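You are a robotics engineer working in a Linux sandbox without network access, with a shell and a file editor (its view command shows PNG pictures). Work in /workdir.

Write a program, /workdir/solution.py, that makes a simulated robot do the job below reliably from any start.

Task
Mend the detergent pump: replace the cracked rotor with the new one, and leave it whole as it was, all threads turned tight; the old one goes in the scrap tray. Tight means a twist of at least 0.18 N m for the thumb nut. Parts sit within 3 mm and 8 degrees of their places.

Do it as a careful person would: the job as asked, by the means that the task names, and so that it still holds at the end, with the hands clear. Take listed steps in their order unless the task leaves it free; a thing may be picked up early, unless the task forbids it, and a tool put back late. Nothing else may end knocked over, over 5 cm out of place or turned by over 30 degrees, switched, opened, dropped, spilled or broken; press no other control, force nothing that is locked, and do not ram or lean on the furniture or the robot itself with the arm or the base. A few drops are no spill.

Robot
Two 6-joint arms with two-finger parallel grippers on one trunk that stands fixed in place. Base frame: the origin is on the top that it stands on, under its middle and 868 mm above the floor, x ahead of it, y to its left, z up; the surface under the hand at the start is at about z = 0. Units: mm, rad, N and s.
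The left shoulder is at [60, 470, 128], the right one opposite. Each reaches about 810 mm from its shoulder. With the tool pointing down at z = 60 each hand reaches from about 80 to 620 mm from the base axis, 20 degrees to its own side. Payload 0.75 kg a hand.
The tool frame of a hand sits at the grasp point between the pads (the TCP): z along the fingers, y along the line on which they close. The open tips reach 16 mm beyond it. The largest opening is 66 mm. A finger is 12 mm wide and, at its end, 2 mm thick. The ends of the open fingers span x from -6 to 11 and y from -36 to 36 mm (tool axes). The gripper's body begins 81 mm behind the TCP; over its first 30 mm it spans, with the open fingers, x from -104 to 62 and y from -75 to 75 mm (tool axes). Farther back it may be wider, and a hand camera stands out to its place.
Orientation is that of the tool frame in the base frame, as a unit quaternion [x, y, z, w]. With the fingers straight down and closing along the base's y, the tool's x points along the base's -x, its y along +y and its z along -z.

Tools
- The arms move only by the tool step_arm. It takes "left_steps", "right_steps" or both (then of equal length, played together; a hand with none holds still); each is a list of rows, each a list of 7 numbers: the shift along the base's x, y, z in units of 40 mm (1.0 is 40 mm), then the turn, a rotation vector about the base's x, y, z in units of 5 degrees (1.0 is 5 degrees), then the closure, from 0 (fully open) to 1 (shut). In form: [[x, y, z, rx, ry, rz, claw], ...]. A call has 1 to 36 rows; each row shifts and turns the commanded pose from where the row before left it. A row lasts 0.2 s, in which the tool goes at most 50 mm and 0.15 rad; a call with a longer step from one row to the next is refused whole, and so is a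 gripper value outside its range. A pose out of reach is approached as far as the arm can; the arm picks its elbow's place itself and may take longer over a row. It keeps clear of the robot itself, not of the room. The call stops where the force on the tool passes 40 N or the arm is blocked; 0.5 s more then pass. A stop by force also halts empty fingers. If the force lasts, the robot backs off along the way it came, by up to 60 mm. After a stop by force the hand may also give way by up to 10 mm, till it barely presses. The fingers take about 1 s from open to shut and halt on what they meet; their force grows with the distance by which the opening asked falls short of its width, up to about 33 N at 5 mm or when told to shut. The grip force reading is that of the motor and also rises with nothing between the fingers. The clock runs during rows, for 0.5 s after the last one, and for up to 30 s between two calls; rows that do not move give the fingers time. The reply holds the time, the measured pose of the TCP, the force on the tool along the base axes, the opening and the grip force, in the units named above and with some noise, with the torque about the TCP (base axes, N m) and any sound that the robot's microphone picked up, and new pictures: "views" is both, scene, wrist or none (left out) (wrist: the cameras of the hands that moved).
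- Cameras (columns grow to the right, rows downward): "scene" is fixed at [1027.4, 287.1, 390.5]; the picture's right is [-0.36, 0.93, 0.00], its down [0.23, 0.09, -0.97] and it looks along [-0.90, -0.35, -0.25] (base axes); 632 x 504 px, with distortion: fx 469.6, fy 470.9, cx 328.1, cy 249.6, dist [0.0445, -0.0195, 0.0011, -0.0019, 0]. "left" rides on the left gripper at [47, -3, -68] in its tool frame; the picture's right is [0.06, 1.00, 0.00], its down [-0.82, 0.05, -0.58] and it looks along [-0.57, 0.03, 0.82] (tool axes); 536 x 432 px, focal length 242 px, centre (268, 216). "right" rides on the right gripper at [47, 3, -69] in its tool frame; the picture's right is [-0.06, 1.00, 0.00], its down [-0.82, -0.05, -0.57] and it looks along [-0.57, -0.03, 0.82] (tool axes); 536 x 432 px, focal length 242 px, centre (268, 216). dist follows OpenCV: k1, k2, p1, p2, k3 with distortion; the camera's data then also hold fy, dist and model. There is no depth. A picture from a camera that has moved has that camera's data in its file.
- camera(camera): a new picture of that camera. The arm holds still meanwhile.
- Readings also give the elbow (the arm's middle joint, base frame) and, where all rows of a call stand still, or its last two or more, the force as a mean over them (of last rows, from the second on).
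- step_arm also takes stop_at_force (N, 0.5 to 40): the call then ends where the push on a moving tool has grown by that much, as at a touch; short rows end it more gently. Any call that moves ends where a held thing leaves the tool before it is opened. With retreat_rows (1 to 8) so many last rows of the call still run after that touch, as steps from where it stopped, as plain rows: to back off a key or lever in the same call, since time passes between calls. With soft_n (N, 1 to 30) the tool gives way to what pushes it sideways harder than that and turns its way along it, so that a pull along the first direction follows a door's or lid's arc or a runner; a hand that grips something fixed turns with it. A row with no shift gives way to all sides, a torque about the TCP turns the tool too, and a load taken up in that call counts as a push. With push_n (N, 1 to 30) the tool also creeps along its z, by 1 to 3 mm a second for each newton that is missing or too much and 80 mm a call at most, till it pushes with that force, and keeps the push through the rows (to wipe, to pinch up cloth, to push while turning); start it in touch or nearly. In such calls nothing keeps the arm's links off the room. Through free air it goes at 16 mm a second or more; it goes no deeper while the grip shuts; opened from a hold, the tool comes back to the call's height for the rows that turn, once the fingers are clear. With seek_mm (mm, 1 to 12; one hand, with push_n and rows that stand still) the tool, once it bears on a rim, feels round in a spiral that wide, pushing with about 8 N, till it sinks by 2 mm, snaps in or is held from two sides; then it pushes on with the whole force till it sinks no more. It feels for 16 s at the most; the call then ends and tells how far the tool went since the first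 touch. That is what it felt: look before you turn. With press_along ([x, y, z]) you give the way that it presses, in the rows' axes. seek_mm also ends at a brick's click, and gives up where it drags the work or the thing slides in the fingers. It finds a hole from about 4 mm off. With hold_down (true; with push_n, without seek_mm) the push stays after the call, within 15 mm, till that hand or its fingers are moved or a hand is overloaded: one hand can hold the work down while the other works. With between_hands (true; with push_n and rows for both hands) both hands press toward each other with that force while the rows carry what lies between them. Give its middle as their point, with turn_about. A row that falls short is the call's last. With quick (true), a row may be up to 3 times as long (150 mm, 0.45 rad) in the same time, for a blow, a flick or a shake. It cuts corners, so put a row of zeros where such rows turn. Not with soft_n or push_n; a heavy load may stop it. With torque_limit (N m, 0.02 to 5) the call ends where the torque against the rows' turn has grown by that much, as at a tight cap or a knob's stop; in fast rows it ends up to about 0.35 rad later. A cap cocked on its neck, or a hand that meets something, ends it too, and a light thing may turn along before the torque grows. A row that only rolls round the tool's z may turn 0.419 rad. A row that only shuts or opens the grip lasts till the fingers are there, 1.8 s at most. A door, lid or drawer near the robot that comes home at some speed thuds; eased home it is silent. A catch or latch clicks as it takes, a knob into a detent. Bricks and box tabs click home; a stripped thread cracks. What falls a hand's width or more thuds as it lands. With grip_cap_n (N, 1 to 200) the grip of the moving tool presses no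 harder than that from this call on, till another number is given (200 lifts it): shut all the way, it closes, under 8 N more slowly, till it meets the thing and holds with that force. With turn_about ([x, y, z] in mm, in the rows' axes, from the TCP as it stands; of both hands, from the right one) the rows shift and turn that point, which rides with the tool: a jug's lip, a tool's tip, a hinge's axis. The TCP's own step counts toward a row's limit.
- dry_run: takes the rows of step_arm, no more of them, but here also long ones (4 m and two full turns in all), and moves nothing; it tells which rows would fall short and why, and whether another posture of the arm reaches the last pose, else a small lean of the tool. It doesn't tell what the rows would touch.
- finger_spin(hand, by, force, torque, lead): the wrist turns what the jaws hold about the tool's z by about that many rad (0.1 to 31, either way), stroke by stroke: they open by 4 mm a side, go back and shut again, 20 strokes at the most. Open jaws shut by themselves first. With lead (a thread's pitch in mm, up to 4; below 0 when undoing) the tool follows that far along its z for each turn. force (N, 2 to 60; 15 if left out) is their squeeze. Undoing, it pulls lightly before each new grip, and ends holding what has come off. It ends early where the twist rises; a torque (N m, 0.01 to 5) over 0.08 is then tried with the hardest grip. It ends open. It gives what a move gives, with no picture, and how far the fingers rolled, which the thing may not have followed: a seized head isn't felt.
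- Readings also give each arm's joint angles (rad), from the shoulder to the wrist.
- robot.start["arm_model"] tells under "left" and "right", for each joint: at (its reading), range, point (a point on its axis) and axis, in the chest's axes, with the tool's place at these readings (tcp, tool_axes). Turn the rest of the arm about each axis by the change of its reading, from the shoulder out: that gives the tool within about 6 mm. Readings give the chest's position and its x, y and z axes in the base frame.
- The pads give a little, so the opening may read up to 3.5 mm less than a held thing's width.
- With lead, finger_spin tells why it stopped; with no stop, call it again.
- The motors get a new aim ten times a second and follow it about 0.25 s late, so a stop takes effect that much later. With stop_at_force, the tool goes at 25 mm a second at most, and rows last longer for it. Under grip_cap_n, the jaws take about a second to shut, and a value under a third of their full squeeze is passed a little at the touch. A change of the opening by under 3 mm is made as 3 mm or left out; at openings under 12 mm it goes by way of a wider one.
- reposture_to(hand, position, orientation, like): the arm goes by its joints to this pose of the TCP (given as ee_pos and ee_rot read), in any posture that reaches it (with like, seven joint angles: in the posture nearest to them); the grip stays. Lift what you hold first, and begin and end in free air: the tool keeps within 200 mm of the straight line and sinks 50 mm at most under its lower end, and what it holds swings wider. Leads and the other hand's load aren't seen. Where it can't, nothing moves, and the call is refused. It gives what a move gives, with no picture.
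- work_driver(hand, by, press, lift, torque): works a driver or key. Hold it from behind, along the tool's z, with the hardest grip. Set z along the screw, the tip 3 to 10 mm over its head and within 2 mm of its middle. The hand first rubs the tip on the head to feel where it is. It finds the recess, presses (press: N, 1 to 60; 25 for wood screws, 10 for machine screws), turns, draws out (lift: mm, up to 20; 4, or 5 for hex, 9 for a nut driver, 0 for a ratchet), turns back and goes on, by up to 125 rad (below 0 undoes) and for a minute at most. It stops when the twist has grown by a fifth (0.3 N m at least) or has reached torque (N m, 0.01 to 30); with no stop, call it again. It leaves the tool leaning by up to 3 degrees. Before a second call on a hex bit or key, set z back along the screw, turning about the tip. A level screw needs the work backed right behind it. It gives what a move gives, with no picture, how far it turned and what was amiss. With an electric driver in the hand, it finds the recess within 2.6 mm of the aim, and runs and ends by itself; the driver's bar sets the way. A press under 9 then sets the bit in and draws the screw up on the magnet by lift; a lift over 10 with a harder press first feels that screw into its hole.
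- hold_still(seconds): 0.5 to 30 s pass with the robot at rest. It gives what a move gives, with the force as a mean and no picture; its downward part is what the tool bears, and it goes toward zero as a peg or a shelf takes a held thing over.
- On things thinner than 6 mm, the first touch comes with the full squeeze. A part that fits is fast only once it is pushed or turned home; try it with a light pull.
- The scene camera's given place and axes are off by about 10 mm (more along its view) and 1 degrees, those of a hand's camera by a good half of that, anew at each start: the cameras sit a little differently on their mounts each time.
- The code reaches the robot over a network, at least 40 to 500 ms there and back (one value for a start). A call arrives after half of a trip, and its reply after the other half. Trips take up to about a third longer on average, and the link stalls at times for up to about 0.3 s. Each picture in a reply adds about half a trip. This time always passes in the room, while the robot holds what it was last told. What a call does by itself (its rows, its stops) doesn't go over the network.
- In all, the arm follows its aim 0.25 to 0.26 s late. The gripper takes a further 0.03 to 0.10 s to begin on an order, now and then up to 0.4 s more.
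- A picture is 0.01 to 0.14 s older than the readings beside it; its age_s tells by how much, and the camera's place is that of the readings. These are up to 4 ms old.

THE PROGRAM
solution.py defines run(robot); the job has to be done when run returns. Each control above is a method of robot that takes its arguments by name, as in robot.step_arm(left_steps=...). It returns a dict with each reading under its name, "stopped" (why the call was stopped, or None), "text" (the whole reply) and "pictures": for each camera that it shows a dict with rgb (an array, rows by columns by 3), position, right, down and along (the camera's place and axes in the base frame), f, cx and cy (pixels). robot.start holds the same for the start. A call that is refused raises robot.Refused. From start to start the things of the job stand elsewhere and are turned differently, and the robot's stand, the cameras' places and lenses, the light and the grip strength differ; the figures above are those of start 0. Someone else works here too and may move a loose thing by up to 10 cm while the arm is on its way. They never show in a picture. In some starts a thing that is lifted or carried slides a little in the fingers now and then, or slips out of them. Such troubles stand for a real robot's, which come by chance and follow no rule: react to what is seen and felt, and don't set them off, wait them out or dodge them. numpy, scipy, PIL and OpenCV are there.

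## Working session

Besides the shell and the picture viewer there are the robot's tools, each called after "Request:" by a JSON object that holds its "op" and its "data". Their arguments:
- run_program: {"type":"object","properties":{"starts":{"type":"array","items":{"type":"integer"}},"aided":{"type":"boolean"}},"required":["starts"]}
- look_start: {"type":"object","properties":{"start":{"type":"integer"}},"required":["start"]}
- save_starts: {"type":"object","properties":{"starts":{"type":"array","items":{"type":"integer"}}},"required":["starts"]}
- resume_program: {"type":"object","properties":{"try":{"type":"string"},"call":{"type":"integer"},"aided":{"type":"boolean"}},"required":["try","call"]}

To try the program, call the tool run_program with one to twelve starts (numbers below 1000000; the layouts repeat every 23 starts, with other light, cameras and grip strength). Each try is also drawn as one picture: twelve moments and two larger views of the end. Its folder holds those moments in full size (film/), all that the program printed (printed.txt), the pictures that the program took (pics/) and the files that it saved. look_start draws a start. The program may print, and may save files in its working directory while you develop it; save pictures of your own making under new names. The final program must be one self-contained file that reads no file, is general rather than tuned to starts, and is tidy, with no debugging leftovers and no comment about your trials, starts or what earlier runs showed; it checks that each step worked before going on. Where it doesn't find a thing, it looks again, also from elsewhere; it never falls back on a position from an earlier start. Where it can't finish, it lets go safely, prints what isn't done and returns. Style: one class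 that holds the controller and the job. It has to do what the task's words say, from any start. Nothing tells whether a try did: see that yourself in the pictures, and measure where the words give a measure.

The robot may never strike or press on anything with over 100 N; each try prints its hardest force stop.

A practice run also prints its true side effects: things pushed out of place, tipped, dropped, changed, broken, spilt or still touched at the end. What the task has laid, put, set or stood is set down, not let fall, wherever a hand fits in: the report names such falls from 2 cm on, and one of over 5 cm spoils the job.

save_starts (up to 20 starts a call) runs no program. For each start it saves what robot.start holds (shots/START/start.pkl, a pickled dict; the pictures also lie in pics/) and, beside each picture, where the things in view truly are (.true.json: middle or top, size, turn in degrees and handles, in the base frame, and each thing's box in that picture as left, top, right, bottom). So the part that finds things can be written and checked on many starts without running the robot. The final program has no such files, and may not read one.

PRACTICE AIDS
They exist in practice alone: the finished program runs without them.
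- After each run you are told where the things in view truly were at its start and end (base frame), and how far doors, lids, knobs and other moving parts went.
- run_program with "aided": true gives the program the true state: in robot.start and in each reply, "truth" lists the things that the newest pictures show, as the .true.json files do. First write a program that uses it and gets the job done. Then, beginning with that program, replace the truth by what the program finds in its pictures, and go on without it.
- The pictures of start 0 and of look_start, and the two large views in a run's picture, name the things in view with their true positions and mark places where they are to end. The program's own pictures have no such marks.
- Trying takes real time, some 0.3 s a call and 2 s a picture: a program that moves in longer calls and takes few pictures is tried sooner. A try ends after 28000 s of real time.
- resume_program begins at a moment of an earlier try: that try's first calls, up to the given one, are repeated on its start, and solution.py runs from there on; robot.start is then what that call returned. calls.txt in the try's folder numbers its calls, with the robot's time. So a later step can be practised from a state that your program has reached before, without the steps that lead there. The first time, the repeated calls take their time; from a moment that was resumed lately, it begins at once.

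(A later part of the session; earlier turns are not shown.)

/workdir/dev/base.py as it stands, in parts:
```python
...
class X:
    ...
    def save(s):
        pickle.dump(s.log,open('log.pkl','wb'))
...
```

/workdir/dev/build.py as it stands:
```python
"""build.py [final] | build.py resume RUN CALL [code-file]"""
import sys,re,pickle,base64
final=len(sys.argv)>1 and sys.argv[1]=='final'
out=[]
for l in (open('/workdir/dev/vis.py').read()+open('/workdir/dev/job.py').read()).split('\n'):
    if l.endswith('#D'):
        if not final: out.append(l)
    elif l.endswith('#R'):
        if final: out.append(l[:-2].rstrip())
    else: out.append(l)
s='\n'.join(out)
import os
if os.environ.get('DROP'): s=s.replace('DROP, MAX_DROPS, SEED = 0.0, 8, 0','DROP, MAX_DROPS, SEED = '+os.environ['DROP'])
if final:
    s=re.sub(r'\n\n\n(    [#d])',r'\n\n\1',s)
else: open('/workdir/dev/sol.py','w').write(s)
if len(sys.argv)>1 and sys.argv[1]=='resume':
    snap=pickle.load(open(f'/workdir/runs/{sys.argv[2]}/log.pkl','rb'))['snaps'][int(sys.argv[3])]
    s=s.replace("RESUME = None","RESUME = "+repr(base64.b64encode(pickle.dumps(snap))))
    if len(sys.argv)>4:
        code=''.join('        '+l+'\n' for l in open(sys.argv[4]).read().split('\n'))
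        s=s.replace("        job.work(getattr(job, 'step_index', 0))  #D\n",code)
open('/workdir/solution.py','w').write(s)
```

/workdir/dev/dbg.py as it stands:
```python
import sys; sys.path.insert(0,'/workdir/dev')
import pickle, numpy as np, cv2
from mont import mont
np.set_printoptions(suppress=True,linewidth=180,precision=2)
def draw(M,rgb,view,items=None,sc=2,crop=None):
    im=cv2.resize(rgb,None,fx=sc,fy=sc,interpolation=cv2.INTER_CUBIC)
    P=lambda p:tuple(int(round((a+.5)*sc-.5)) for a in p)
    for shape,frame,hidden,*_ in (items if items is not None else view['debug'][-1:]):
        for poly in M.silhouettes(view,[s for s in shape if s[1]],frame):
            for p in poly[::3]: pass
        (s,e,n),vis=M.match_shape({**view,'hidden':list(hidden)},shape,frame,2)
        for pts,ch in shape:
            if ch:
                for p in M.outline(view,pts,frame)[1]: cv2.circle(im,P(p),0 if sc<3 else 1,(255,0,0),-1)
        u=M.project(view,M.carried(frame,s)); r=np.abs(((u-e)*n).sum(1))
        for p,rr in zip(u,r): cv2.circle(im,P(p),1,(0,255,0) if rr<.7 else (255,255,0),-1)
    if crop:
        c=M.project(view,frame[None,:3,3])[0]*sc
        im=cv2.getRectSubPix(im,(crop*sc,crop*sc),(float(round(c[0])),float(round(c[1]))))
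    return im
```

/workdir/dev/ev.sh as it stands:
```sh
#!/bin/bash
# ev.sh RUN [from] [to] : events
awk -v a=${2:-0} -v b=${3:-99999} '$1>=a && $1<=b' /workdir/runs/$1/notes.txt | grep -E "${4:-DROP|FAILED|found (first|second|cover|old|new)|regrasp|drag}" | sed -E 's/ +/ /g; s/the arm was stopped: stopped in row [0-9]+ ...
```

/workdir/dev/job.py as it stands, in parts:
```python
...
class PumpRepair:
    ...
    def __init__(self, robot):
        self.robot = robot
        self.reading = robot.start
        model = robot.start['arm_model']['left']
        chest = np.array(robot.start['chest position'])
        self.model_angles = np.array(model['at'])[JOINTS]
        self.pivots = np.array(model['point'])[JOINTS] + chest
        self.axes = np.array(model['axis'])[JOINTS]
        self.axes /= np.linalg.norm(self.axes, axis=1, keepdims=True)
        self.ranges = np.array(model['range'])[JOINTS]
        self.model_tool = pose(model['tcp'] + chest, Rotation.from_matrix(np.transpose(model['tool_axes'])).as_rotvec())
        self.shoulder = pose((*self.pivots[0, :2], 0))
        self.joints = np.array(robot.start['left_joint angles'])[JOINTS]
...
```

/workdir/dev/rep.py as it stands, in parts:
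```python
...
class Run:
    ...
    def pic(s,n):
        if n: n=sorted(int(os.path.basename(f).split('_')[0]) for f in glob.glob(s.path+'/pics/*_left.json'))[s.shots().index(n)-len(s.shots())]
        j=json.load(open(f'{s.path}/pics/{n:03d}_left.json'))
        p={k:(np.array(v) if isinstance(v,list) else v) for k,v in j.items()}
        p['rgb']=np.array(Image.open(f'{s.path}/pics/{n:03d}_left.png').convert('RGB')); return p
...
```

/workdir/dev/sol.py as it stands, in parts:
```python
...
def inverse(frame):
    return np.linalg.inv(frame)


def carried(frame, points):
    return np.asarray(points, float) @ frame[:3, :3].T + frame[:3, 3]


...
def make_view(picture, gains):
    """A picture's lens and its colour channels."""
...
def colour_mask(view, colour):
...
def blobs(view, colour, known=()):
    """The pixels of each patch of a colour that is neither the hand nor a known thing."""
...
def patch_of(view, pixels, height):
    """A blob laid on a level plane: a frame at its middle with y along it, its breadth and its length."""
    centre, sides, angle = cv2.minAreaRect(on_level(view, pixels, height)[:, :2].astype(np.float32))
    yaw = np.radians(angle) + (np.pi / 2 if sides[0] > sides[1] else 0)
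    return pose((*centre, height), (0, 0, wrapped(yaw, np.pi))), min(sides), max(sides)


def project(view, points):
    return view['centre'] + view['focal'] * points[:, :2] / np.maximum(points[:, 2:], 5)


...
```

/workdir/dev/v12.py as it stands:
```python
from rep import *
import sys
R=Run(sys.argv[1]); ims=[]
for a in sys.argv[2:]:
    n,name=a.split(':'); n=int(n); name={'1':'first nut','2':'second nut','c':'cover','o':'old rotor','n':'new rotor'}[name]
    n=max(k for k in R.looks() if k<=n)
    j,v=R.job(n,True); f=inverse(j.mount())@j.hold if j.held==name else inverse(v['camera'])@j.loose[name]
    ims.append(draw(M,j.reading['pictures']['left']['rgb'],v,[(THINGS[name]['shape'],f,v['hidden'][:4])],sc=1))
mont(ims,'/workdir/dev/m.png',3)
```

View /workdir/dev/m.png

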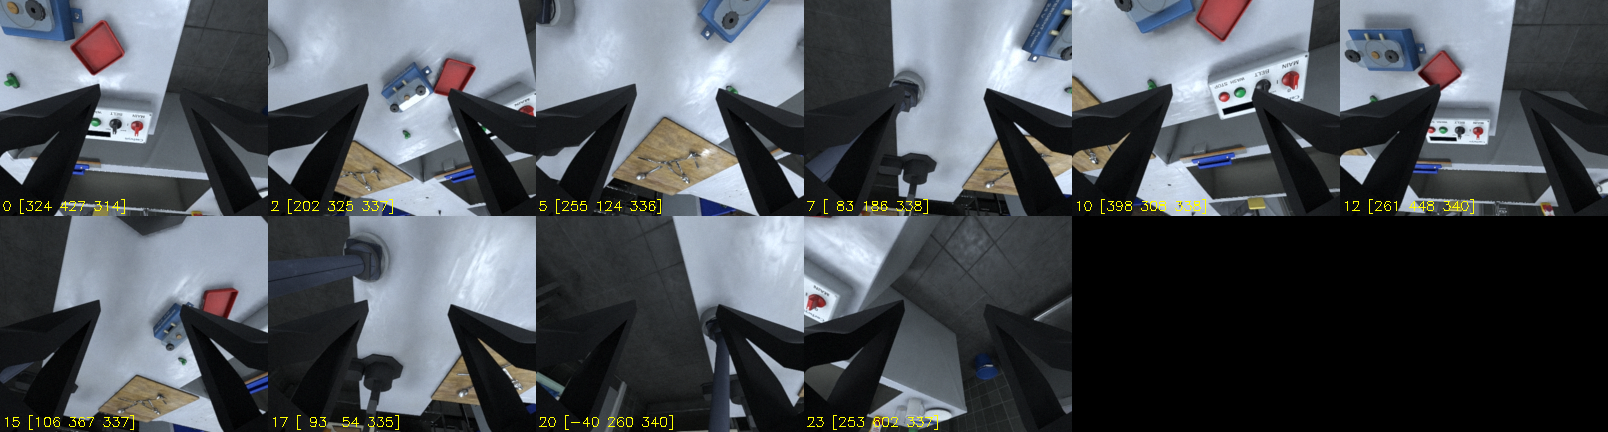

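```bash
cd /workdir/dev && python3 - <<'E'
from rep import *
R=Run('027_start34'); g=R.d['gains']; print(g); ims=[]
for n in (2,10,12,182):
    p=R.pic(n); v=make_view(p,g)
    cam=np.eye(4); cam[:3,:3]=np.c_[p['right'],p['down'],p['along']]; cam[:3,3]=p['position']; v['camera']=cam
    px=project(v,carried(inverse(cam),[(322,222,77)]))[0].astype(int)
    m=colour_mask(v,'orange'); x0,y0=max(px[0]-50,0),max(px[1]-50,0)
    sub=m[y0:y0+100,x0:x0+100]; rgb=v['rgb'][y0:y0+100,x0:x0+100]
    k=np.unravel_index((rgb[...,0]-rgb[...,2]).argmax(),sub.shape)
    print(n,sub.sum(),rgb[k].round(),[ (len(b),np.round(patch_of(v,b,77)[1:],1)) for b in blobs(v,'orange')][:4])
    im=p['rgb'][y0:y0+100,x0:x0+100].copy(); im2=im.copy(); im2[sub]=(255,0,255)
    ims.append(cv2.resize(np.vstack([im,im2]),None,fx=3,fy=3,interpolation=cv2.INTER_NEAREST))
Image.fromarray(np.hstack(ims)).save('m.png')
E
```

```text
[1.08 1.01 0.92]
2 29 [157. 135. 106.] [(26, array([5.7, 6.2])), (7956, array([331.2, 393.2])), (327, array([ 19.6, 155. ])), (35, array([12.4, 25.2]))]
10 141 [137. 106.  65.] [(141, array([12.3, 12.4])), (414, array([38.8, 70.5])), (305, array([ 17.3, 133.1])), (186, array([ 56.5, 185.2]))]
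12 28 [155. 131.  99.] [(26, array([5.6, 9.3])), (275, array([23.6, 91.2])), (8465, array([343.3, 414.9]))]
182 35 [155. 131. 101.] [(35, array([7.1, 7.4])), (7847, array([328. , 393.5])), (349, array([ 19.9, 159.5]))]
```

View /workdir/dev/m.png

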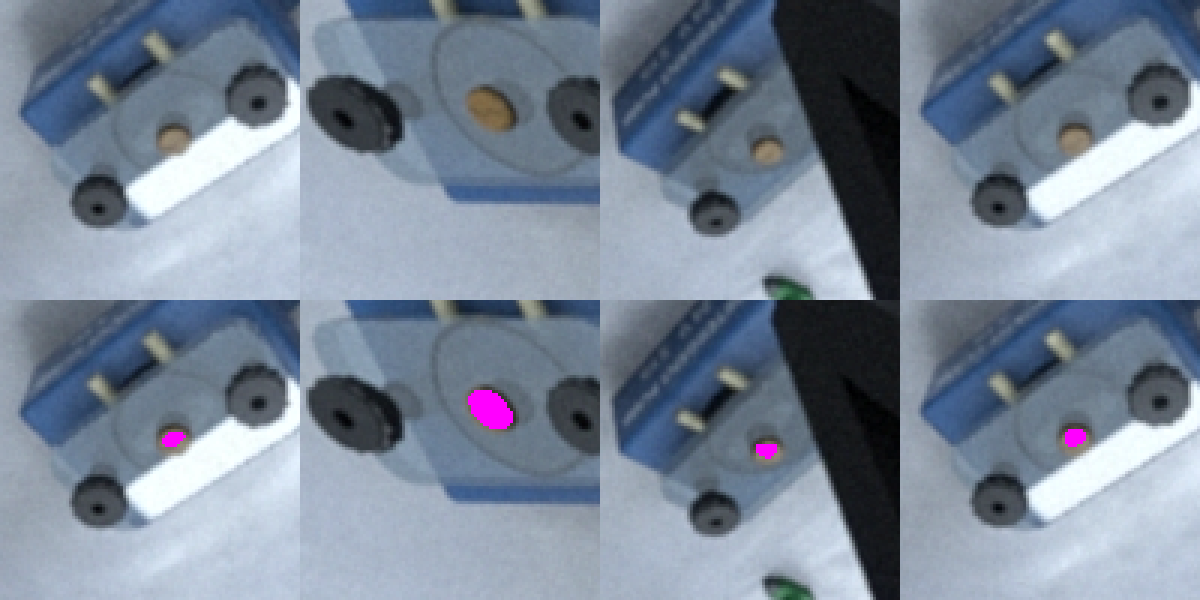

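```bash
cd /workdir && W=200 dev/ev.sh 027_start34 420 800 "DROP|FAILED|found (first|second|cover|old|new)|regrasp|drag|set down|pick" | cut -c1-200
```

```text
429 found old rotor [322.9 222.8 64.7] tilt 0. yaw 1.2 rel [-0.0 -0.3 50.7] [([320.0, 220.0, 64.0], -90.0, 0)]
433 pick old rotor [ 0.2 -0.7 50.1 -0. -0.0 -1.4] merit 17.4 room 5.1 hold up [ 0. 0. -1.] hand lean 0.
446 set down old rotor [ 61.2 115.0 2.3 -0.0 0.0 6.7] tilt 0.0 hand lean 0.0
448 DROP old rotor [ 59.5 113.4 137.3 0.0 -0.9 -173.9]
448 FAILED scrap_rotor dropped
460 found old rotor [370.9 318.2 22.4] tilt 104.3 yaw 147.6 rel [62.3 92.1 25.8] [([369.0, 314.0, 13.0], -101.0, 90)]
464 pick old rotor [ 61.1 92.9 25.5 8.7 55.1 -31. ] merit -77.3 room -0.2 hold up [-1. 0. -0.0] hand lean 0.3
473 FAILED scrap_rotor the old rotor has been moved
484 found old rotor [370.9 318.0 12.2] tilt 93.2 yaw 169.8 rel [62.6 91.6 13.0] [([369.0, 314.0, 13.0], -101.0, 90)]
488 pick old rotor [ 62.6 91.8 13.0 10.5 56.1 -10.6] merit -109.4 room -1.8 hold up [1. 0. 0.0] hand lean -0.
497 FAILED scrap_rotor the hand did not get to its place
502 pick old rotor [ 59.6 92.8 13. 11.3 56.0 -11.4] merit -118.0 room -1.6 hold up [1. 0. 0.0] hand lean -0.
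509 FAILED scrap_rotor the hand did not get to its place
516 pick new rotor [ 167.2 -137.9 -0.2 -0.0 0. -87.8 ] merit 24.8 room 70.5 hold up [ 0. 0. -1.] hand lean 0.
530 DROP new rotor [ 0.2 2. 141.4 -1.6 -0.2 -0.0]
530 FAILED fit_rotor dropped
542 found new rotor [453.3 304.0 11.9] tilt 78.6 yaw -52.2 rel [123.0 90.3 9.2] [([453.0, 303.0, 9.0], -144.0, 90)]
546 pick new rotor [123.4 89.8 9.1 45.3 33.1 126.5] merit 2.3 room 17.5 hold up [ 0.9 0. -0.2 ] hand lean 0.
558 regrasp new rotor [ 0.9 -0. -0.2] [-17.6 -0.0 12.0]
558 set down new rotor [-90.2 -84.0 5.3 -37.0 0.8 -90. ] tilt 40.3 hand lean 0.6
580 found new rotor [236.4 155.1 8.8] tilt 88.4 yaw 85.8 rel [-88.5 -80.9 8.4] [([232.0, 153.0, 9.0], -5.0, 90)]
584 pick new rotor [-88.7 -80.6 8.2 -57.0 4.8 -94.9] merit -3.6 room 13.3 hold up [-0.9 0. -0.3] hand lean 0.3
600 FAILED fit_rotor stopped in row 6 (left hand): the force on the tool passed its limit at 42 N (the readings are from after the stop)
610 pick new rotor [-82.6 -83.0 7.2 57.1 -4.1 -94.1] merit -5.9 room 13.1 hold up [ 0.9 0. -0.2] hand lean -0.3
617 FAILED fit_rotor the hand did not get to its place
627 pick new rotor [-82.4 -83.3 6.9 57.0 -4.3 -94.3 ] merit -19.9 room 12.5 hold up [-0.9 0. -0.2] hand lean 0.3
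639 FAILED fit_rotor stopped in row 6 (left hand): the force on the tool passed its limit at 44 N (the readings are from after the stop)
651 pick new rotor [-64.3 -86.1 7.7 56.5 8.7 -81.1] merit -61.8 room 0.9 hold up [ 0.9 0. -0.2] hand lean -0.3
665 FAILED fit_rotor stopped in row 6 (left hand): the force on the tool passed its limit at 48 N (the readings are from after the stop)
674 pick new rotor [-64.5 -85.7 8.0 -56.5 -9.4 -80.5 ] merit -24.5 room 1.9 hold up [-1. 0. -0.] hand lean -0.
685 FAILED fit_rotor the hand did not get to its place
694 pick new rotor [-64.8 -85.8 9.2 56.5 8.8 -81.0] merit -39.6 room 2.0 hold up [-1. 0. 0.0] hand lean 0.
705 FAILED fit_rotor the hand did not get to its place
711 pick new rotor [-64.3 -85.9 6.9 56.5 9.2 -80.7] merit -62.7 room 1.6 hold up [-1. 0. 0.0] hand lean -0.
719 FAILED fit_rotor the hand did not get to its place
725 pick new rotor [-64.7 -85.6 9.2 56.5 8.9 -80.9] merit -68.5 room 1.3 hold up [ 0.9 0. -0.2] hand lean -0.3
725 drag new rotor [-63.4 -71.8 33.4 -0. -0. -0.6] [-30.3 -17.5 ] room 6.3 [([253.0, 148.0, 9.0], 10.0, 90)]
734 FAILED fit_rotor the new rotor lay too close to something else
747 found new rotor [232.1 133.8 8.2] tilt 94.0 yaw 101.1 rel [ -89.4 -102.0 9.2] [([228.0, 132.0, 9.0], 11.0, 90)]
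751 pick new rotor [ -89.1 -101.8 8.7 56.0 10.7 -79.2] merit 1.9 room 11.7 hold up [-0.9 0. -0.2] hand lean 0.3
760 FAILED fit_rotor the hand did not get to its place
767 pick new rotor [ -89.0 -102.1 8.2 56.0 10.4 -79.5] merit 0.4 room 11.1 hold up [ 0.9 0. -0.2] hand lean -0.3
780 regrasp new rotor [ 0.9 -0. -0.2] [-18.4 0.0 17.2]
780 set down new rotor [ -94.4 67.2 4.9 -31.5 18.2 -120. ] tilt 39.5 hand lean 0.6
```

```bash
cd /workdir && W=190 dev/ev.sh 027_start34 585 617 "move|remeasure|touch|pump|FAILED" | sed -E 's/lag \[[^]]*\]//' | head -48; cd dev; python3 v12.py 027_start34 590:n 594:n 598:n 613:n 615:n 635:n
```

```text
587 move [-110.1 -37.4 121. -19.6 -25.5 84.2] miss [-5.2 1.1 4.4] [-0.2 -0.1 -0.5]  F [1.4, -1.3, 0.2]
588 move [-110.1 -37.4 53.1 -19.6 -25.5 84.2] miss [-6.7 3.5 1.4] [-0.1 0.8 -1.5]  F [0.2, -1.4, 1.3]
589 move [-110.1 -37.4 53.1 -19.6 -25.5 84.2] miss [-3.3 3.2 0.7] [ 0.4 0.5 -0.7]  F [0.2, 1.2, 0.7]
590 move [-110.1 -37.4 53.1 -19.6 -25.5 84.2] miss [-2.4 1.3 -0.1] [ 0.1 0.4 -0.5]  F [-0.6, 1.5, 0.0]
591 move [-110.1 -37.4 53.1 -19.6 -25.5 84.2] miss [-1.3 1.6 -0.7] [ 0.4 0.3 -0.1]  F [-0.5, 3.2, -1.0]
592 pump 67 0.4 err [-1.3 -0.4 1.0] [-2.0 0.3 3.5] hand [-112.3 -35.1 50.3 -19.3 -24.9 83.7]
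592 remeasure new rotor [-85.2 -81.1 7.1 57.0 -5.5 -95.5] 60 0.8
593 move [-97.5 -43.6 33.8 -21.7 -25.6 84.8] miss [-6.2 1.7 -1.5] [ 0.5 1.4 -0.8 ]  F [-0.2, -0.1, 0.5]
594 move [-97.5 -43.6 33.8 -21.7 -25.6 84.8] miss [-3.8 2.0 -3.1] [ 0.9 1.1 -0.7]  F [0.5, 1.8, 0.1]
595 move [-97.5 -43.6 33.8 -21.7 -25.6 84.8] miss [-3.7 3.4 -3.3] [ 1.0 1.3 -0.0]  F [0.0, 0.1, -1.1]
596 move [-97.5 -43.6 33.8 -21.7 -25.6 84.8] miss [-3.5 1.4 -2.1] [ 0.7 1.1 -0.4]  F [-0.5, 0.1, -1.6]
597 move [-97.5 -43.6 33.8 -21.7 -25.6 84.8] miss [-2.3 2.4 -2.3] [ 0.7 0.7 -0.2]  F [2.0, -2.1, 0.1]
598 move [-97.5 -43.6 33.8 -21.7 -25.6 84.8] miss [-3.1 1.9 -2.3] [ 0.7 0.8 -0.5]  F [0.2, 0.8, -0.9]
599 pump 64 0.3 err [-2.0 -0.2 0. ] [-2.1 0.3 3.5] hand [-107.4 -40.4 26.6 -21.1 -23.3 83.0]
599 remeasure new rotor [-86.6 -81.3 7.6 57.0 -5.5 -95.5] 71 0.8
600 FAILED fit_rotor stopped in row 6 (left hand): the force on the tool passed its limit at 42 N (the readings are from after the stop)
601 move [-102.2 -45.8 128.6 -21.9 -23.9 83.6] miss [11.9 -1.2 0.4] [ 0.0 -2.6 1.2]  F [0.3, -0.3, -1.4]
602 move [-102.2 -45.8 128.6 -21.9 -23.9 83.6] miss [10.1 -1.2 2.7] [-0.0 -2.4 1.2]  F [1.6, -1.9, -0.4]
603 move [-102.2 -45.8 128.6 -21.9 -23.9 83.6] miss [7.1 0.4 3.4] [ 0.2 -2.2 1.0]  F [0.8, -2.0, 0.2]
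604 move [ 85.4 -70.7 220. -0. -0. -42.8] miss [16.5 2.0 -5.3] [-0.6 1.0 1.1]  F [-3.3, 2.9, -1.1]
605 move [ 85.4 -70.7 220. -0. -0. -42.8] miss [14.3 -1.9 -7.1] [-0.2 0.4 1.2]  F [4.0, -4.7, 2.1]
606 move [ 85.4 -70.7 220. -0. -0. -42.8] miss [12.1 -3.7 -5.4] [-0.2 -0.0 0.8]  F [3.5, -3.8, 2.2]
607 move [ 85.4 -70.7 220. -0. -0. -42.8] miss [ 9.0 -5.6 -3.7] [-0.4 -0.4 0.4]  F [4.9, -4.5, 1.4]
608 pump 27 0.7 err [0.7 1.8 1.9] [-1.7 0.1 3.4 ] hand [ 94.6 -73.6 215.7 -0.1 -0.5 -42.5]
609 move [-81.4 -91.3 150. -0. -0. -62.3] miss [1.9 0.3 1.7] [-0.8 0.0 -0.4]  F [0.6, -2.2, 0.7]
610 pump 140 0.7 err [-1.5 -1.0 2.5 ] [-2.0 0.3 3.5] hand [-79.1 -90.4 151.9 -0.5 -0.2 -62.7]
610 remeasure new rotor [-82.6 -83.0 7.2 57.1 -4.1 -94.1] 44 0.9
611 move [-106.4 -46.3 121.1 -18.6 -26.3 -93.2] miss [-4.7 1.5 4.6 ] [-0.3 1.9 -3.4 ]  F [0.7, -1.6, -0.9]
612 move [-106.4 -46.3 53.7 -18.6 -26.3 -93.2] miss [-11.9 4.5 2.3 ] [ 0.6 2.6 -4.4]  F [0.6, -0.3, 0.9]
613 move [-106.4 -46.3 53.7 -18.6 -26.3 -93.2] miss [-12.1 3.0 0.9 ] [ 0.9 2.3 -4.4]  F [-0.5, 2.4, 0.7]
614 move [-106.4 -46.3 53.7 -18.6 -26.3 -93.2] miss [-10.6 1.4 0.7 ] [ 1.2 1.9 -4.5]  F [0.8, 3.4, -0.2]
615 move [-106.4 -46.3 53.7 -18.6 -26.3 -93.2] miss [-10.1 1.2 -0.5 ] [ 2.0 1.8 -4.0]  F [-0.8, 1.8, -0.5]
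616 move [-106.4 -46.3 53.7 -18.6 -26.3 -93.2] miss [-10.5 1.4 -2.7 ] [ 2.2 1.8 -4.2]  F [-1.0, -0.2, 0.8]
617 move [-106.4 -46.3 53.7 -18.6 -26.3 -93.2] miss [-9.4 3.3 -5.1 ] [ 2.7 1.4 -4.0]  F [-1.3, -0.7, 1.3]
617 FAILED fit_rotor the hand did not get to its place
```

View /workdir/dev/m.png

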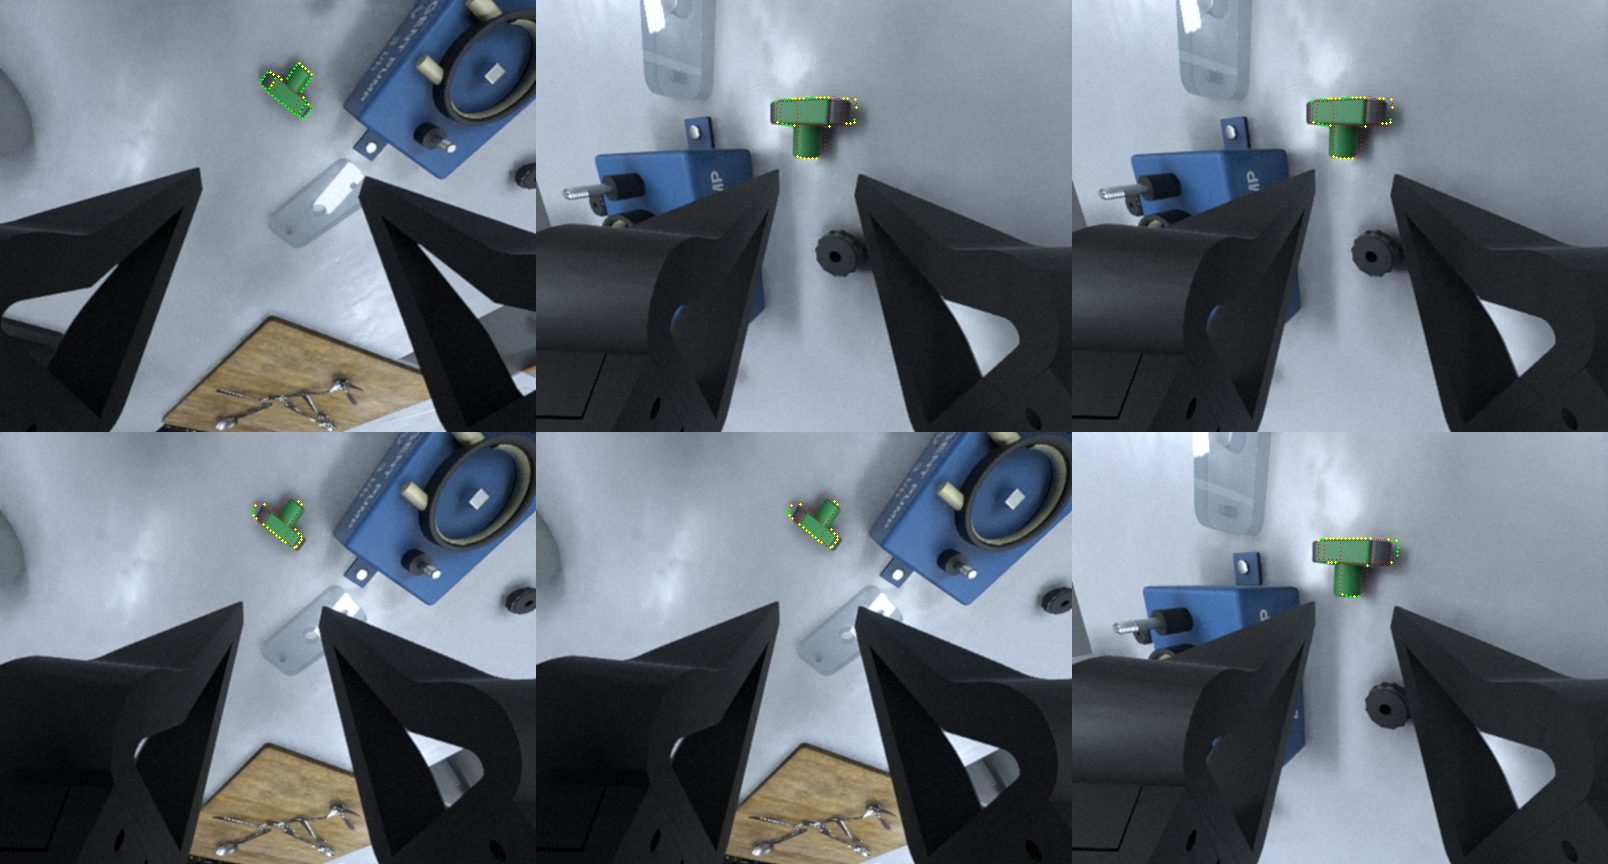

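```bash
cd /workdir && wc -l dev/vis.py dev/job.py dev/build.py && cat dev/vis.py
```

```text
  371 dev/vis.py
 1288 dev/job.py
   23 dev/build.py
 1682 total
"""Replaces the cracked rotor of a detergent pump.

The left arm does the work. Its camera finds each part by fitting the part's outline to the picture, and the pump's
outline in each picture tells where the hand truly is. A part that has slipped or been moved is sought and taken again.
"""
from contextlib import suppress
from itertools import product

import cv2
import numpy as np
from scipy.ndimage import gaussian_filter1d
from scipy.spatial.transform import Rotation


# ---------------------------------------------------------------- poses (4 x 4, mm)

def pose(position=(0, 0, 0), turn=(0, 0, 0)):
    frame = np.eye(4)
    frame[:3, :3] = cv2.Rodrigues(np.array(turn, float))[0]
    frame[:3, 3] = position
    return frame


def inverse(frame):
    return np.linalg.inv(frame)


def carried(frame, points):
    return np.asarray(points, float) @ frame[:3, :3].T + frame[:3, 3]


def nudged(frame, change):
    """Shifts a frame and turns it about its own origin, both in the parent's axes."""
    moved = pose(frame[:3, 3] + change[:3], change[3:6])
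    moved[:3, :3] = moved[:3, :3] @ frame[:3, :3]
    return moved


def gap(frame, base):
    """The change with which nudged() takes base to frame."""
    turn = Rotation.from_matrix(frame[:3, :3] @ base[:3, :3].T).as_rotvec()
    return np.r_[frame[:3, 3] - base[:3, 3], turn]


def raised(frame, height):
    return pose((0, 0, height)) @ frame


def heading(frame):
    """The yaw of a level thing or of a hand that points down."""
    return np.arctan2(-frame[0, 1], frame[1, 1])


def tilt(frame):
    """The angle by which a thing is off upright."""
    return np.arccos(np.clip(frame[2, 2], -1, 1))


def apart(frame, other):
    """The distance between two frames, seen from above."""
    return np.linalg.norm(frame[:2, 3] - other[:2, 3])


def wrapped(angle, period=2 * np.pi):
    return (angle + period / 2) % period - period / 2


def hand_at(position, yaw):
    return pose(position, (0, 0, yaw)) @ pose(turn=(0, np.pi, 0))


# ---------------------------------------------------------------- shapes
# A shape is a list of convex parts (points, colour channels), from back to front.
# A part's outline is sought where its channels fall off outward; without channels it only hides.

def slab(size_x, size_y, corner, heights, centre=(0, 0)):
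    angles = np.linspace(0, np.pi / 2, 11)
    arc = np.c_[np.cos(angles), np.sin(angles)] * corner + (size_x / 2 - corner, size_y / 2 - corner)
    ring = np.vstack([arc * signs for signs in ((1, 1), (1, -1), (-1, 1), (-1, -1))]) + centre
    return np.vstack([np.c_[ring, np.full(len(ring), z)] for z in heights])


def disc(radius, heights, centre=(0, 0)):
    return slab(2 * radius, 2 * radius, radius, heights, centre)


def rounded_box(size_x, size_y, height, edge):
    insets = [(edge * (1 - np.cos(a)), edge * (1 - np.sin(a))) for a in np.linspace(0, np.pi / 2, 5)]
    return np.vstack([slab(size_x - 2 * side, size_y - 2 * side, edge - side, (top, height - top))
                      for side, top in insets])


def finger_shape(opening):
    parts = []
    for side in (-1, 1):
        tip = np.array([(9.05, side * (opening / 2 + 0.1), 16), (-1.65, side * (opening / 2 + 0.1), 16)])
        back = np.array([(0.19, side * 0.47, -1), (-0.365, side * 0.097, -1)])
        parts.append((np.vstack([tip, tip + 26 * back]), ('finger',)))
        parts.append((np.vstack([tip + 24 * back, tip + 62 * back]), ()))
    return parts


def rotor_shape(colour):
    return [(disc(6.1, (0.5, 10.2), (0, -16.05)), ('grey',)),
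            (disc(6.1, (0.5, 10.2), (0, 16.05)), ('grey',)),
            (rounded_box(16.6, 28.4, 11.5, 0.8), (colour,)),
            (np.vstack([disc(7.05, (11.5, 27.3)), disc(6.4, (28,))]), (colour,))]


def placed(shape, position):
    return [(points + position, channels) for points, channels in shape]


def pump_shape(rotor, has_cover, nut_heights):
    parts = [(slab(24, 164, 1, (0, 3.1)), ('blue',)), (rounded_box(89.7, 119.7, 50.3, 4.2), ('blue',))]
    if not has_cover:
        parts.append((disc(27.85, (50.3, 63.7)), ('pale',)))
        parts += [(disc(6.85, (50.3, 64), (0, stud)), ('pale',)) for stud in STUDS.values()]
    parts += [(slab(30, 7, 1, (53, 60), (-28, side)), ()) for side in (-14, 14)]
    if has_cover:
        parts += placed(COVER_SHAPE, (0, 0, COVER_SEAT))
    if rotor:
        knob = disc(7.05, (NUT_SEAT if has_cover else 61.5, 77.3))
        parts.append((np.vstack([knob, disc(6.4, (78,))]), (THINGS[rotor]['colour'],)))
    else:
        parts.append((slab(7.45, 7.45, 0.7, (60.7,)), ('bright',)))
    for nut, stud in STUDS.items():
        if nut in nut_heights:
            parts += placed(NUT_SHAPE[1:3], (0, stud, NUT_SEAT + nut_heights[nut]))
        else:
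            parts += [(disc(3, (64, 80), (0, stud)), ()), (disc(2.1, (82.1,), (0, stud)), ('bright',))]
    return parts


STUDS = {'first nut': -42, 'second nut': 42}
ROTOR_SEAT, COVER_SEAT, NUT_SEAT, TRAY_FLOOR = 50, 64, 74, 4
NUT_SHAPE = [(disc(7.5, (0, 7)), ('dark',)),
             (np.vstack([disc(12.3, (7.5, 14.1)), disc(10.75, (16,))]), ('dark',)),
             (disc(3.37, (16,)), ('hole',)),
             (disc(3.37, (0,)), ('hole',))]
COVER_SHAPE = [(slab(56, 110, 12.4, (10,)), ('pale', 'misty'))]
TRAY_SHAPE = [(slab(100, 80, 7, (0, 25)), ('red',))]

# size: of the bounding box; colour: how its pixels are told; tilts: rough ways in which it may lie (rad);
# width: between the fingers; waist: the height above its foot at which the pads take it.
NUT = {'shape': NUT_SHAPE, 'size': (26, 26, 16), 'colour': 'black', 'width': 25, 'waist': 11,
       'tilts': ((0, 0), (0.9, 0), (1.57, 0), (2.3, 0), (3.14, 0))}
ROTOR = {'size': (17, 44, 28), 'width': 14, 'waist': 22,
         'tilts': ((0, 0), (0, 0.8), (0, 1.6), (0, 2.4), (0, 3.14), (0.8, 0), (1.6, 0), (2.4, 0))}
THINGS = {
    'first nut': NUT,
    'second nut': NUT,
    'cover': {'shape': COVER_SHAPE, 'size': (56, 110, 10), 'colour': 'misty', 'width': 56, 'waist': 8.5,
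              'tilts': ((0, 0), (0.5, 0), (1, 0), (0, 0.5), (0, 1))},
    'old rotor': {**ROTOR, 'shape': rotor_shape('orange'), 'colour': 'orange'},
    'new rotor': {**ROTOR, 'shape': rotor_shape('green'), 'colour': 'green'},
    'tray': {'shape': TRAY_SHAPE, 'size': (100, 80, 25), 'colour': 'red', 'tilts': ((0, 0),)},
}


def solid(name, frame):
    """Points on a thing's surface."""
    parts = [(slab(56, 110, 12.4, (0, 10)), ())] if name == 'cover' else THINGS[name]['shape']
    return carried(frame, np.vstack([points for points, _ in parts]))


def middle(name, frame):
    """A level frame at a thing's middle."""
    return pose(carried(frame, (0, 0, THINGS[name]['size'][2] / 2)))


# ---------------------------------------------------------------- pictures

def colour_gains(rgb):
    """The factors that make the bare table grey."""
    pixels = rgb[:200:4, ::4].reshape(-1, 3).astype(np.float32)
    plain = (pixels.min(1) > 0.65 * pixels.max(1)) & (pixels.min(1) > 70) & (pixels.max(1) < 245)
    if plain.sum() < 100:
        return np.ones(3, np.float32)
    return 1 / np.median(pixels[plain] / pixels[plain].mean(1, keepdims=True), 0)


def make_view(picture, gains):
    """A picture's lens and its colour channels."""
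    red, green, blue = cv2.split(picture['rgb'].astype(np.float32) * gains)
    grey = (red + green + blue) / 3
    return {'focal': picture['f'], 'centre': np.array([picture['cx'], picture['cy']]) - 0.5,
            'size': np.array(grey.shape[::-1]), 'hidden': [],
            'rgb': cv2.GaussianBlur(cv2.merge([red, green, blue]), (0, 0), 1),
            'bright': grey, 'dark': -grey, 'hole': -grey, 'finger': -grey, 'grey': -green, 'blue': -red,
            'misty': 4 * np.minimum(cv2.GaussianBlur((green + blue) / 2 - red, (0, 0), 1.2), 14),
            'pale': red - blue, 'orange': green - blue, 'green': green - (red + blue) / 2, 'red': red - green,
            'blueness': (blue - red) / (blue + red + 20)}


def colour_mask(view, colour):
    red, green, blue = cv2.split(view['rgb'] + 10)
    most, least = view['rgb'].max(2) + 10, view['rgb'].min(2) + 10
    table = np.percentile(most[:200], 65)
    if colour == 'blue':
        return (blue > 1.5 * red) & (blue > 1.15 * green)
    if colour == 'green':
        return (green > 1.22 * red) & (green > 1.15 * blue)
    if colour == 'red':
        return (red > 1.7 * green) & (green < 1.25 * blue)
    if colour == 'orange':
        return (red > 1.15 * green) & (green > 1.2 * blue)
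    if colour in ('black', 'dim'):
        return (most < (0.52 if colour == 'black' else 0.62) * table) & (least > 0.75 * most)
    if colour == 'misty':
        red, green, blue = cv2.split(cv2.GaussianBlur(view['rgb'], (0, 0), 1.5) + 1)
        tinted = (green > 1.02 * red) & (blue > 1.02 * red) & (blue < 1.3 * red)
        over_tray = (red > 1.08 * green) & (red < 1.3 * green) & (blue > 0.97 * green)
        return (tinted | over_tray) & (most > 0.45 * table)
    smooth = cv2.GaussianBlur(view['bright'], (0, 0), 1.5)
    return (least > 0.8 * most) & (most > 0.4 * table) & (np.hypot(*np.gradient(smooth)) < 6)


def without(mask, polygons, margin):
    """A mask from which these polygons, widened by margin pixels, are wiped."""
    mask = mask.astype(np.uint8)
    for polygon in polygons:
        corners = np.clip(np.round(polygon), -5000, 5000).astype(np.int32)
        cv2.fillConvexPoly(mask, corners, 0)
        cv2.polylines(mask, [corners], True, 0, 2 * margin + 1)
    return mask


def blobs(view, colour, known=()):
    """The pixels of each patch of a colour that is neither the hand nor a known thing."""
    mask = without(colour_mask(view, colour), view['hidden'] + list(known), 1)
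    if colour == 'black':
        floor = cv2.morphologyEx(colour_mask(view, 'dim').astype(np.uint8), cv2.MORPH_CLOSE, np.ones((5, 5)))
        mask &= 1 - cv2.morphologyEx(floor, cv2.MORPH_OPEN, cv2.getStructuringElement(cv2.MORPH_ELLIPSE, (65, 65)))
    mask = cv2.morphologyEx(mask, cv2.MORPH_OPEN, np.ones((5, 5) if colour == 'misty' else (3, 3)))
    count, labels, stats, _ = cv2.connectedComponentsWithStats(mask)
    return [np.argwhere(labels == label)[:, ::-1] for label in range(1, count) if stats[label, cv2.CC_STAT_AREA] > 25]


def on_level(view, pixels, height):
    """Where the rays through these pixels meet a level plane."""
    rays = np.c_[(pixels - view['centre']) / view['focal'], np.ones(len(pixels))] @ view['camera'][:3, :3].T
    eye = view['camera'][:3, 3]
    return eye + rays * (height - eye[2]) / np.minimum(rays[:, 2:], -0.05)


def patch_of(view, pixels, height):
    """A blob laid on a level plane: a frame at its middle with y along it, its breadth and its length."""
    centre, sides, angle = cv2.minAreaRect(on_level(view, pixels, height)[:, :2].astype(np.float32))
    yaw = np.radians(angle) + (np.pi / 2 if sides[0] > sides[1] else 0)
    return pose((*centre, height), (0, 0, wrapped(yaw, np.pi))), min(sides), max(sides)


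def project(view, points):
    return view['centre'] + view['focal'] * points[:, :2] / np.maximum(points[:, 2:], 5)


def hull(pixels):
    """The indices of the convex hull, ordered so that outward() points out of it."""
    return cv2.convexHull(pixels.astype(np.float32), returnPoints=False)[:, 0]


def outward(polygon):
    sides = np.roll(polygon, -1, 0) - polygon
    lengths = np.linalg.norm(sides, axis=1) + 1e-9
    return np.c_[sides[:, 1], -sides[:, 0]] / lengths[:, None], lengths


def silhouettes(view, shape, frame):
    """The polygon of each part of a shape whose frame is given in the camera's."""
    pixels = [project(view, carried(frame, points)) for points, _ in shape]
    return [part[hull(part)] for part in pixels]


def covered(polygon, pixels, margin=1.5):
    normals, _ = outward(polygon)
    return (pixels @ normals.T - (polygon * normals).sum(1) < margin).all(1)


def outline(view, points, frame):
    """Samples along a part's outline: its own points, their pixels and their outward normals."""
    seen = carried(frame, points)
    order = hull(project(view, seen))
    normals, lengths = outward(project(view, seen[order]))
    ends = np.cumsum(lengths)
    count = int(np.clip(ends[-1] / 4, 12, 150))
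    along = (np.arange(count) + 0.5) * ends[-1] / count
    side = np.searchsorted(ends, along)
    first, second = points[order[side]], points[np.roll(order, -1)[side]]
    samples = second + (first - second) * ((ends[side] - along) / lengths[side])[:, None]
    seen = carried(frame, samples)
    pixels = project(view, seen)
    shown = (seen[:, 2] > 20) & (pixels > 3).all(1) & (pixels < view['size'] - 4).all(1)
    return samples[shown], pixels[shown], normals[side][shown]


def find_edges(view, channels, pixels, normals, reach):
    """The best edge within reach pixels along each normal, and whether there is one."""
    steps = np.arange(-reach - 3, reach + 3.01, 0.5)
    grid = (pixels[:, None] + normals[:, None] * steps[:, None]).astype(np.float32)

    def profile(name):
        return cv2.remap(view[name], grid[..., 0], grid[..., 1], cv2.INTER_LINEAR, None, cv2.BORDER_REPLICATE)

    fall = np.max([-2 * gaussian_filter1d(profile(name), 1.6, order=1) for name in channels], 0)
    inner = fall[:, 6:-6]
    peak = (inner >= fall[:, 5:-7]) & (inner > fall[:, 7:-5]) & (inner > 2.5)
    if channels == ('blue',):
        blueness = profile('blueness')
        peak &= (blueness[:, :-12] > 0.17) & (blueness[:, 12:] < 0.08)
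    if channels == ('finger',):
        peak &= profile('bright')[:, 12:] > 70
    merit = peak * np.sqrt(np.abs(inner)) * np.exp(-0.5 * (steps[6:-6] / reach) ** 2)
    best = merit.argmax(1) + 6
    before, top, after = (fall[np.arange(len(pixels)), best + k] for k in (-1, 0, 1))
    offset = steps[best] + 0.25 * np.clip((before - after) / np.minimum(before - 2 * top + after, -1e-6), -1, 1)
    return pixels + normals * offset[:, None], merit.max(1) > 0


def match_shape(view, shape, frame, reach):
    """Pairs the visible outline of a shape with edges in the picture: its points, the edges and their normals."""
    eye_height = inverse(frame)[2, 3]
    shape = [(points, channels) for points, channels in shape
             if channels != ('hole',) or (eye_height > points[0, 2]) == (points[0, 2] > 0)]
    polygons = silhouettes(view, shape, frame)
    pairs, visible = [np.zeros((0, 7))], 0
    for index, (points, channels) in enumerate(shape):
        if not channels:
            continue
        samples, pixels, normals = outline(view, points, frame)
        free = np.ones(len(pixels), bool)
        for polygon in view['hidden'] + [polygons[other] for other, part in enumerate(shape)
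                                         if other > index or (other < index and part[1] == channels)]:
            free &= ~covered(polygon, pixels)
        if free.any():
            edges, found = find_edges(view, channels, pixels[free], normals[free], reach)
            pairs.append(np.c_[samples[free], edges, normals[free]][found])
            visible += free.sum()
    return np.split(np.vstack(pairs), (3, 5), axis=1), visible


def misfit(view, frame, samples, edges, normals):
    """For each sample, how it moves across its edge as the frame is nudged, and how far it lies off it."""
    seen = carried(frame, samples)
    depth = np.maximum(seen[:, 2:], 5)
    slope = np.c_[normals, -(normals * seen[:, :2]).sum(1) / depth[:, 0]] * view['focal'] / depth
    return np.c_[slope, np.cross(seen - frame[:3, 3], slope)], ((project(view, seen) - edges) * normals).sum(1)


def fit_shape(views, shape, frames_of, prior, covariance, reaches, start=None):
    """Fits the numbers from which frames_of() makes a shape's frame in the camera's of each view.

    Returns them, their covariance, the number of outline samples that lie on edges, and their share.
    """
    numbers = np.array(prior if start is None else start, float)
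    weight = np.linalg.inv(covariance)
    for reach in reaches:
        frames = frames_of(numbers)
        chains = np.array([[gap(moved, frame) / 1e-4 for moved, frame in zip(frames_of(numbers + step), frames)]
                           for step in np.eye(len(numbers)) * 1e-4]).transpose(1, 2, 0)
        pairs, visible = zip(*(match_shape(view, shape, frame, reach) for view, frame in zip(views, frames)))
        for scale in reach / np.array([2, 3, 4, 5]):
            slopes, misses = zip(*(misfit(view, frame, *pair)
                                   for view, frame, pair in zip(views, frames_of(numbers), pairs)))
            jacobian = np.vstack([slope @ chain for slope, chain in zip(slopes, chains)])
            miss = np.concatenate(misses)
            trust = 1 / (1 + (miss / max(scale, 0.8)) ** 2) ** 2
            normal = jacobian.T @ (jacobian * trust[:, None]) + weight
            numbers = numbers - np.linalg.solve(normal, jacobian.T @ (trust * miss) + weight @ (numbers - prior))
    good = int((np.abs(miss) < 1.2).sum())
    return numbers, np.linalg.inv(normal), good, good / max(sum(visible), 1)
```

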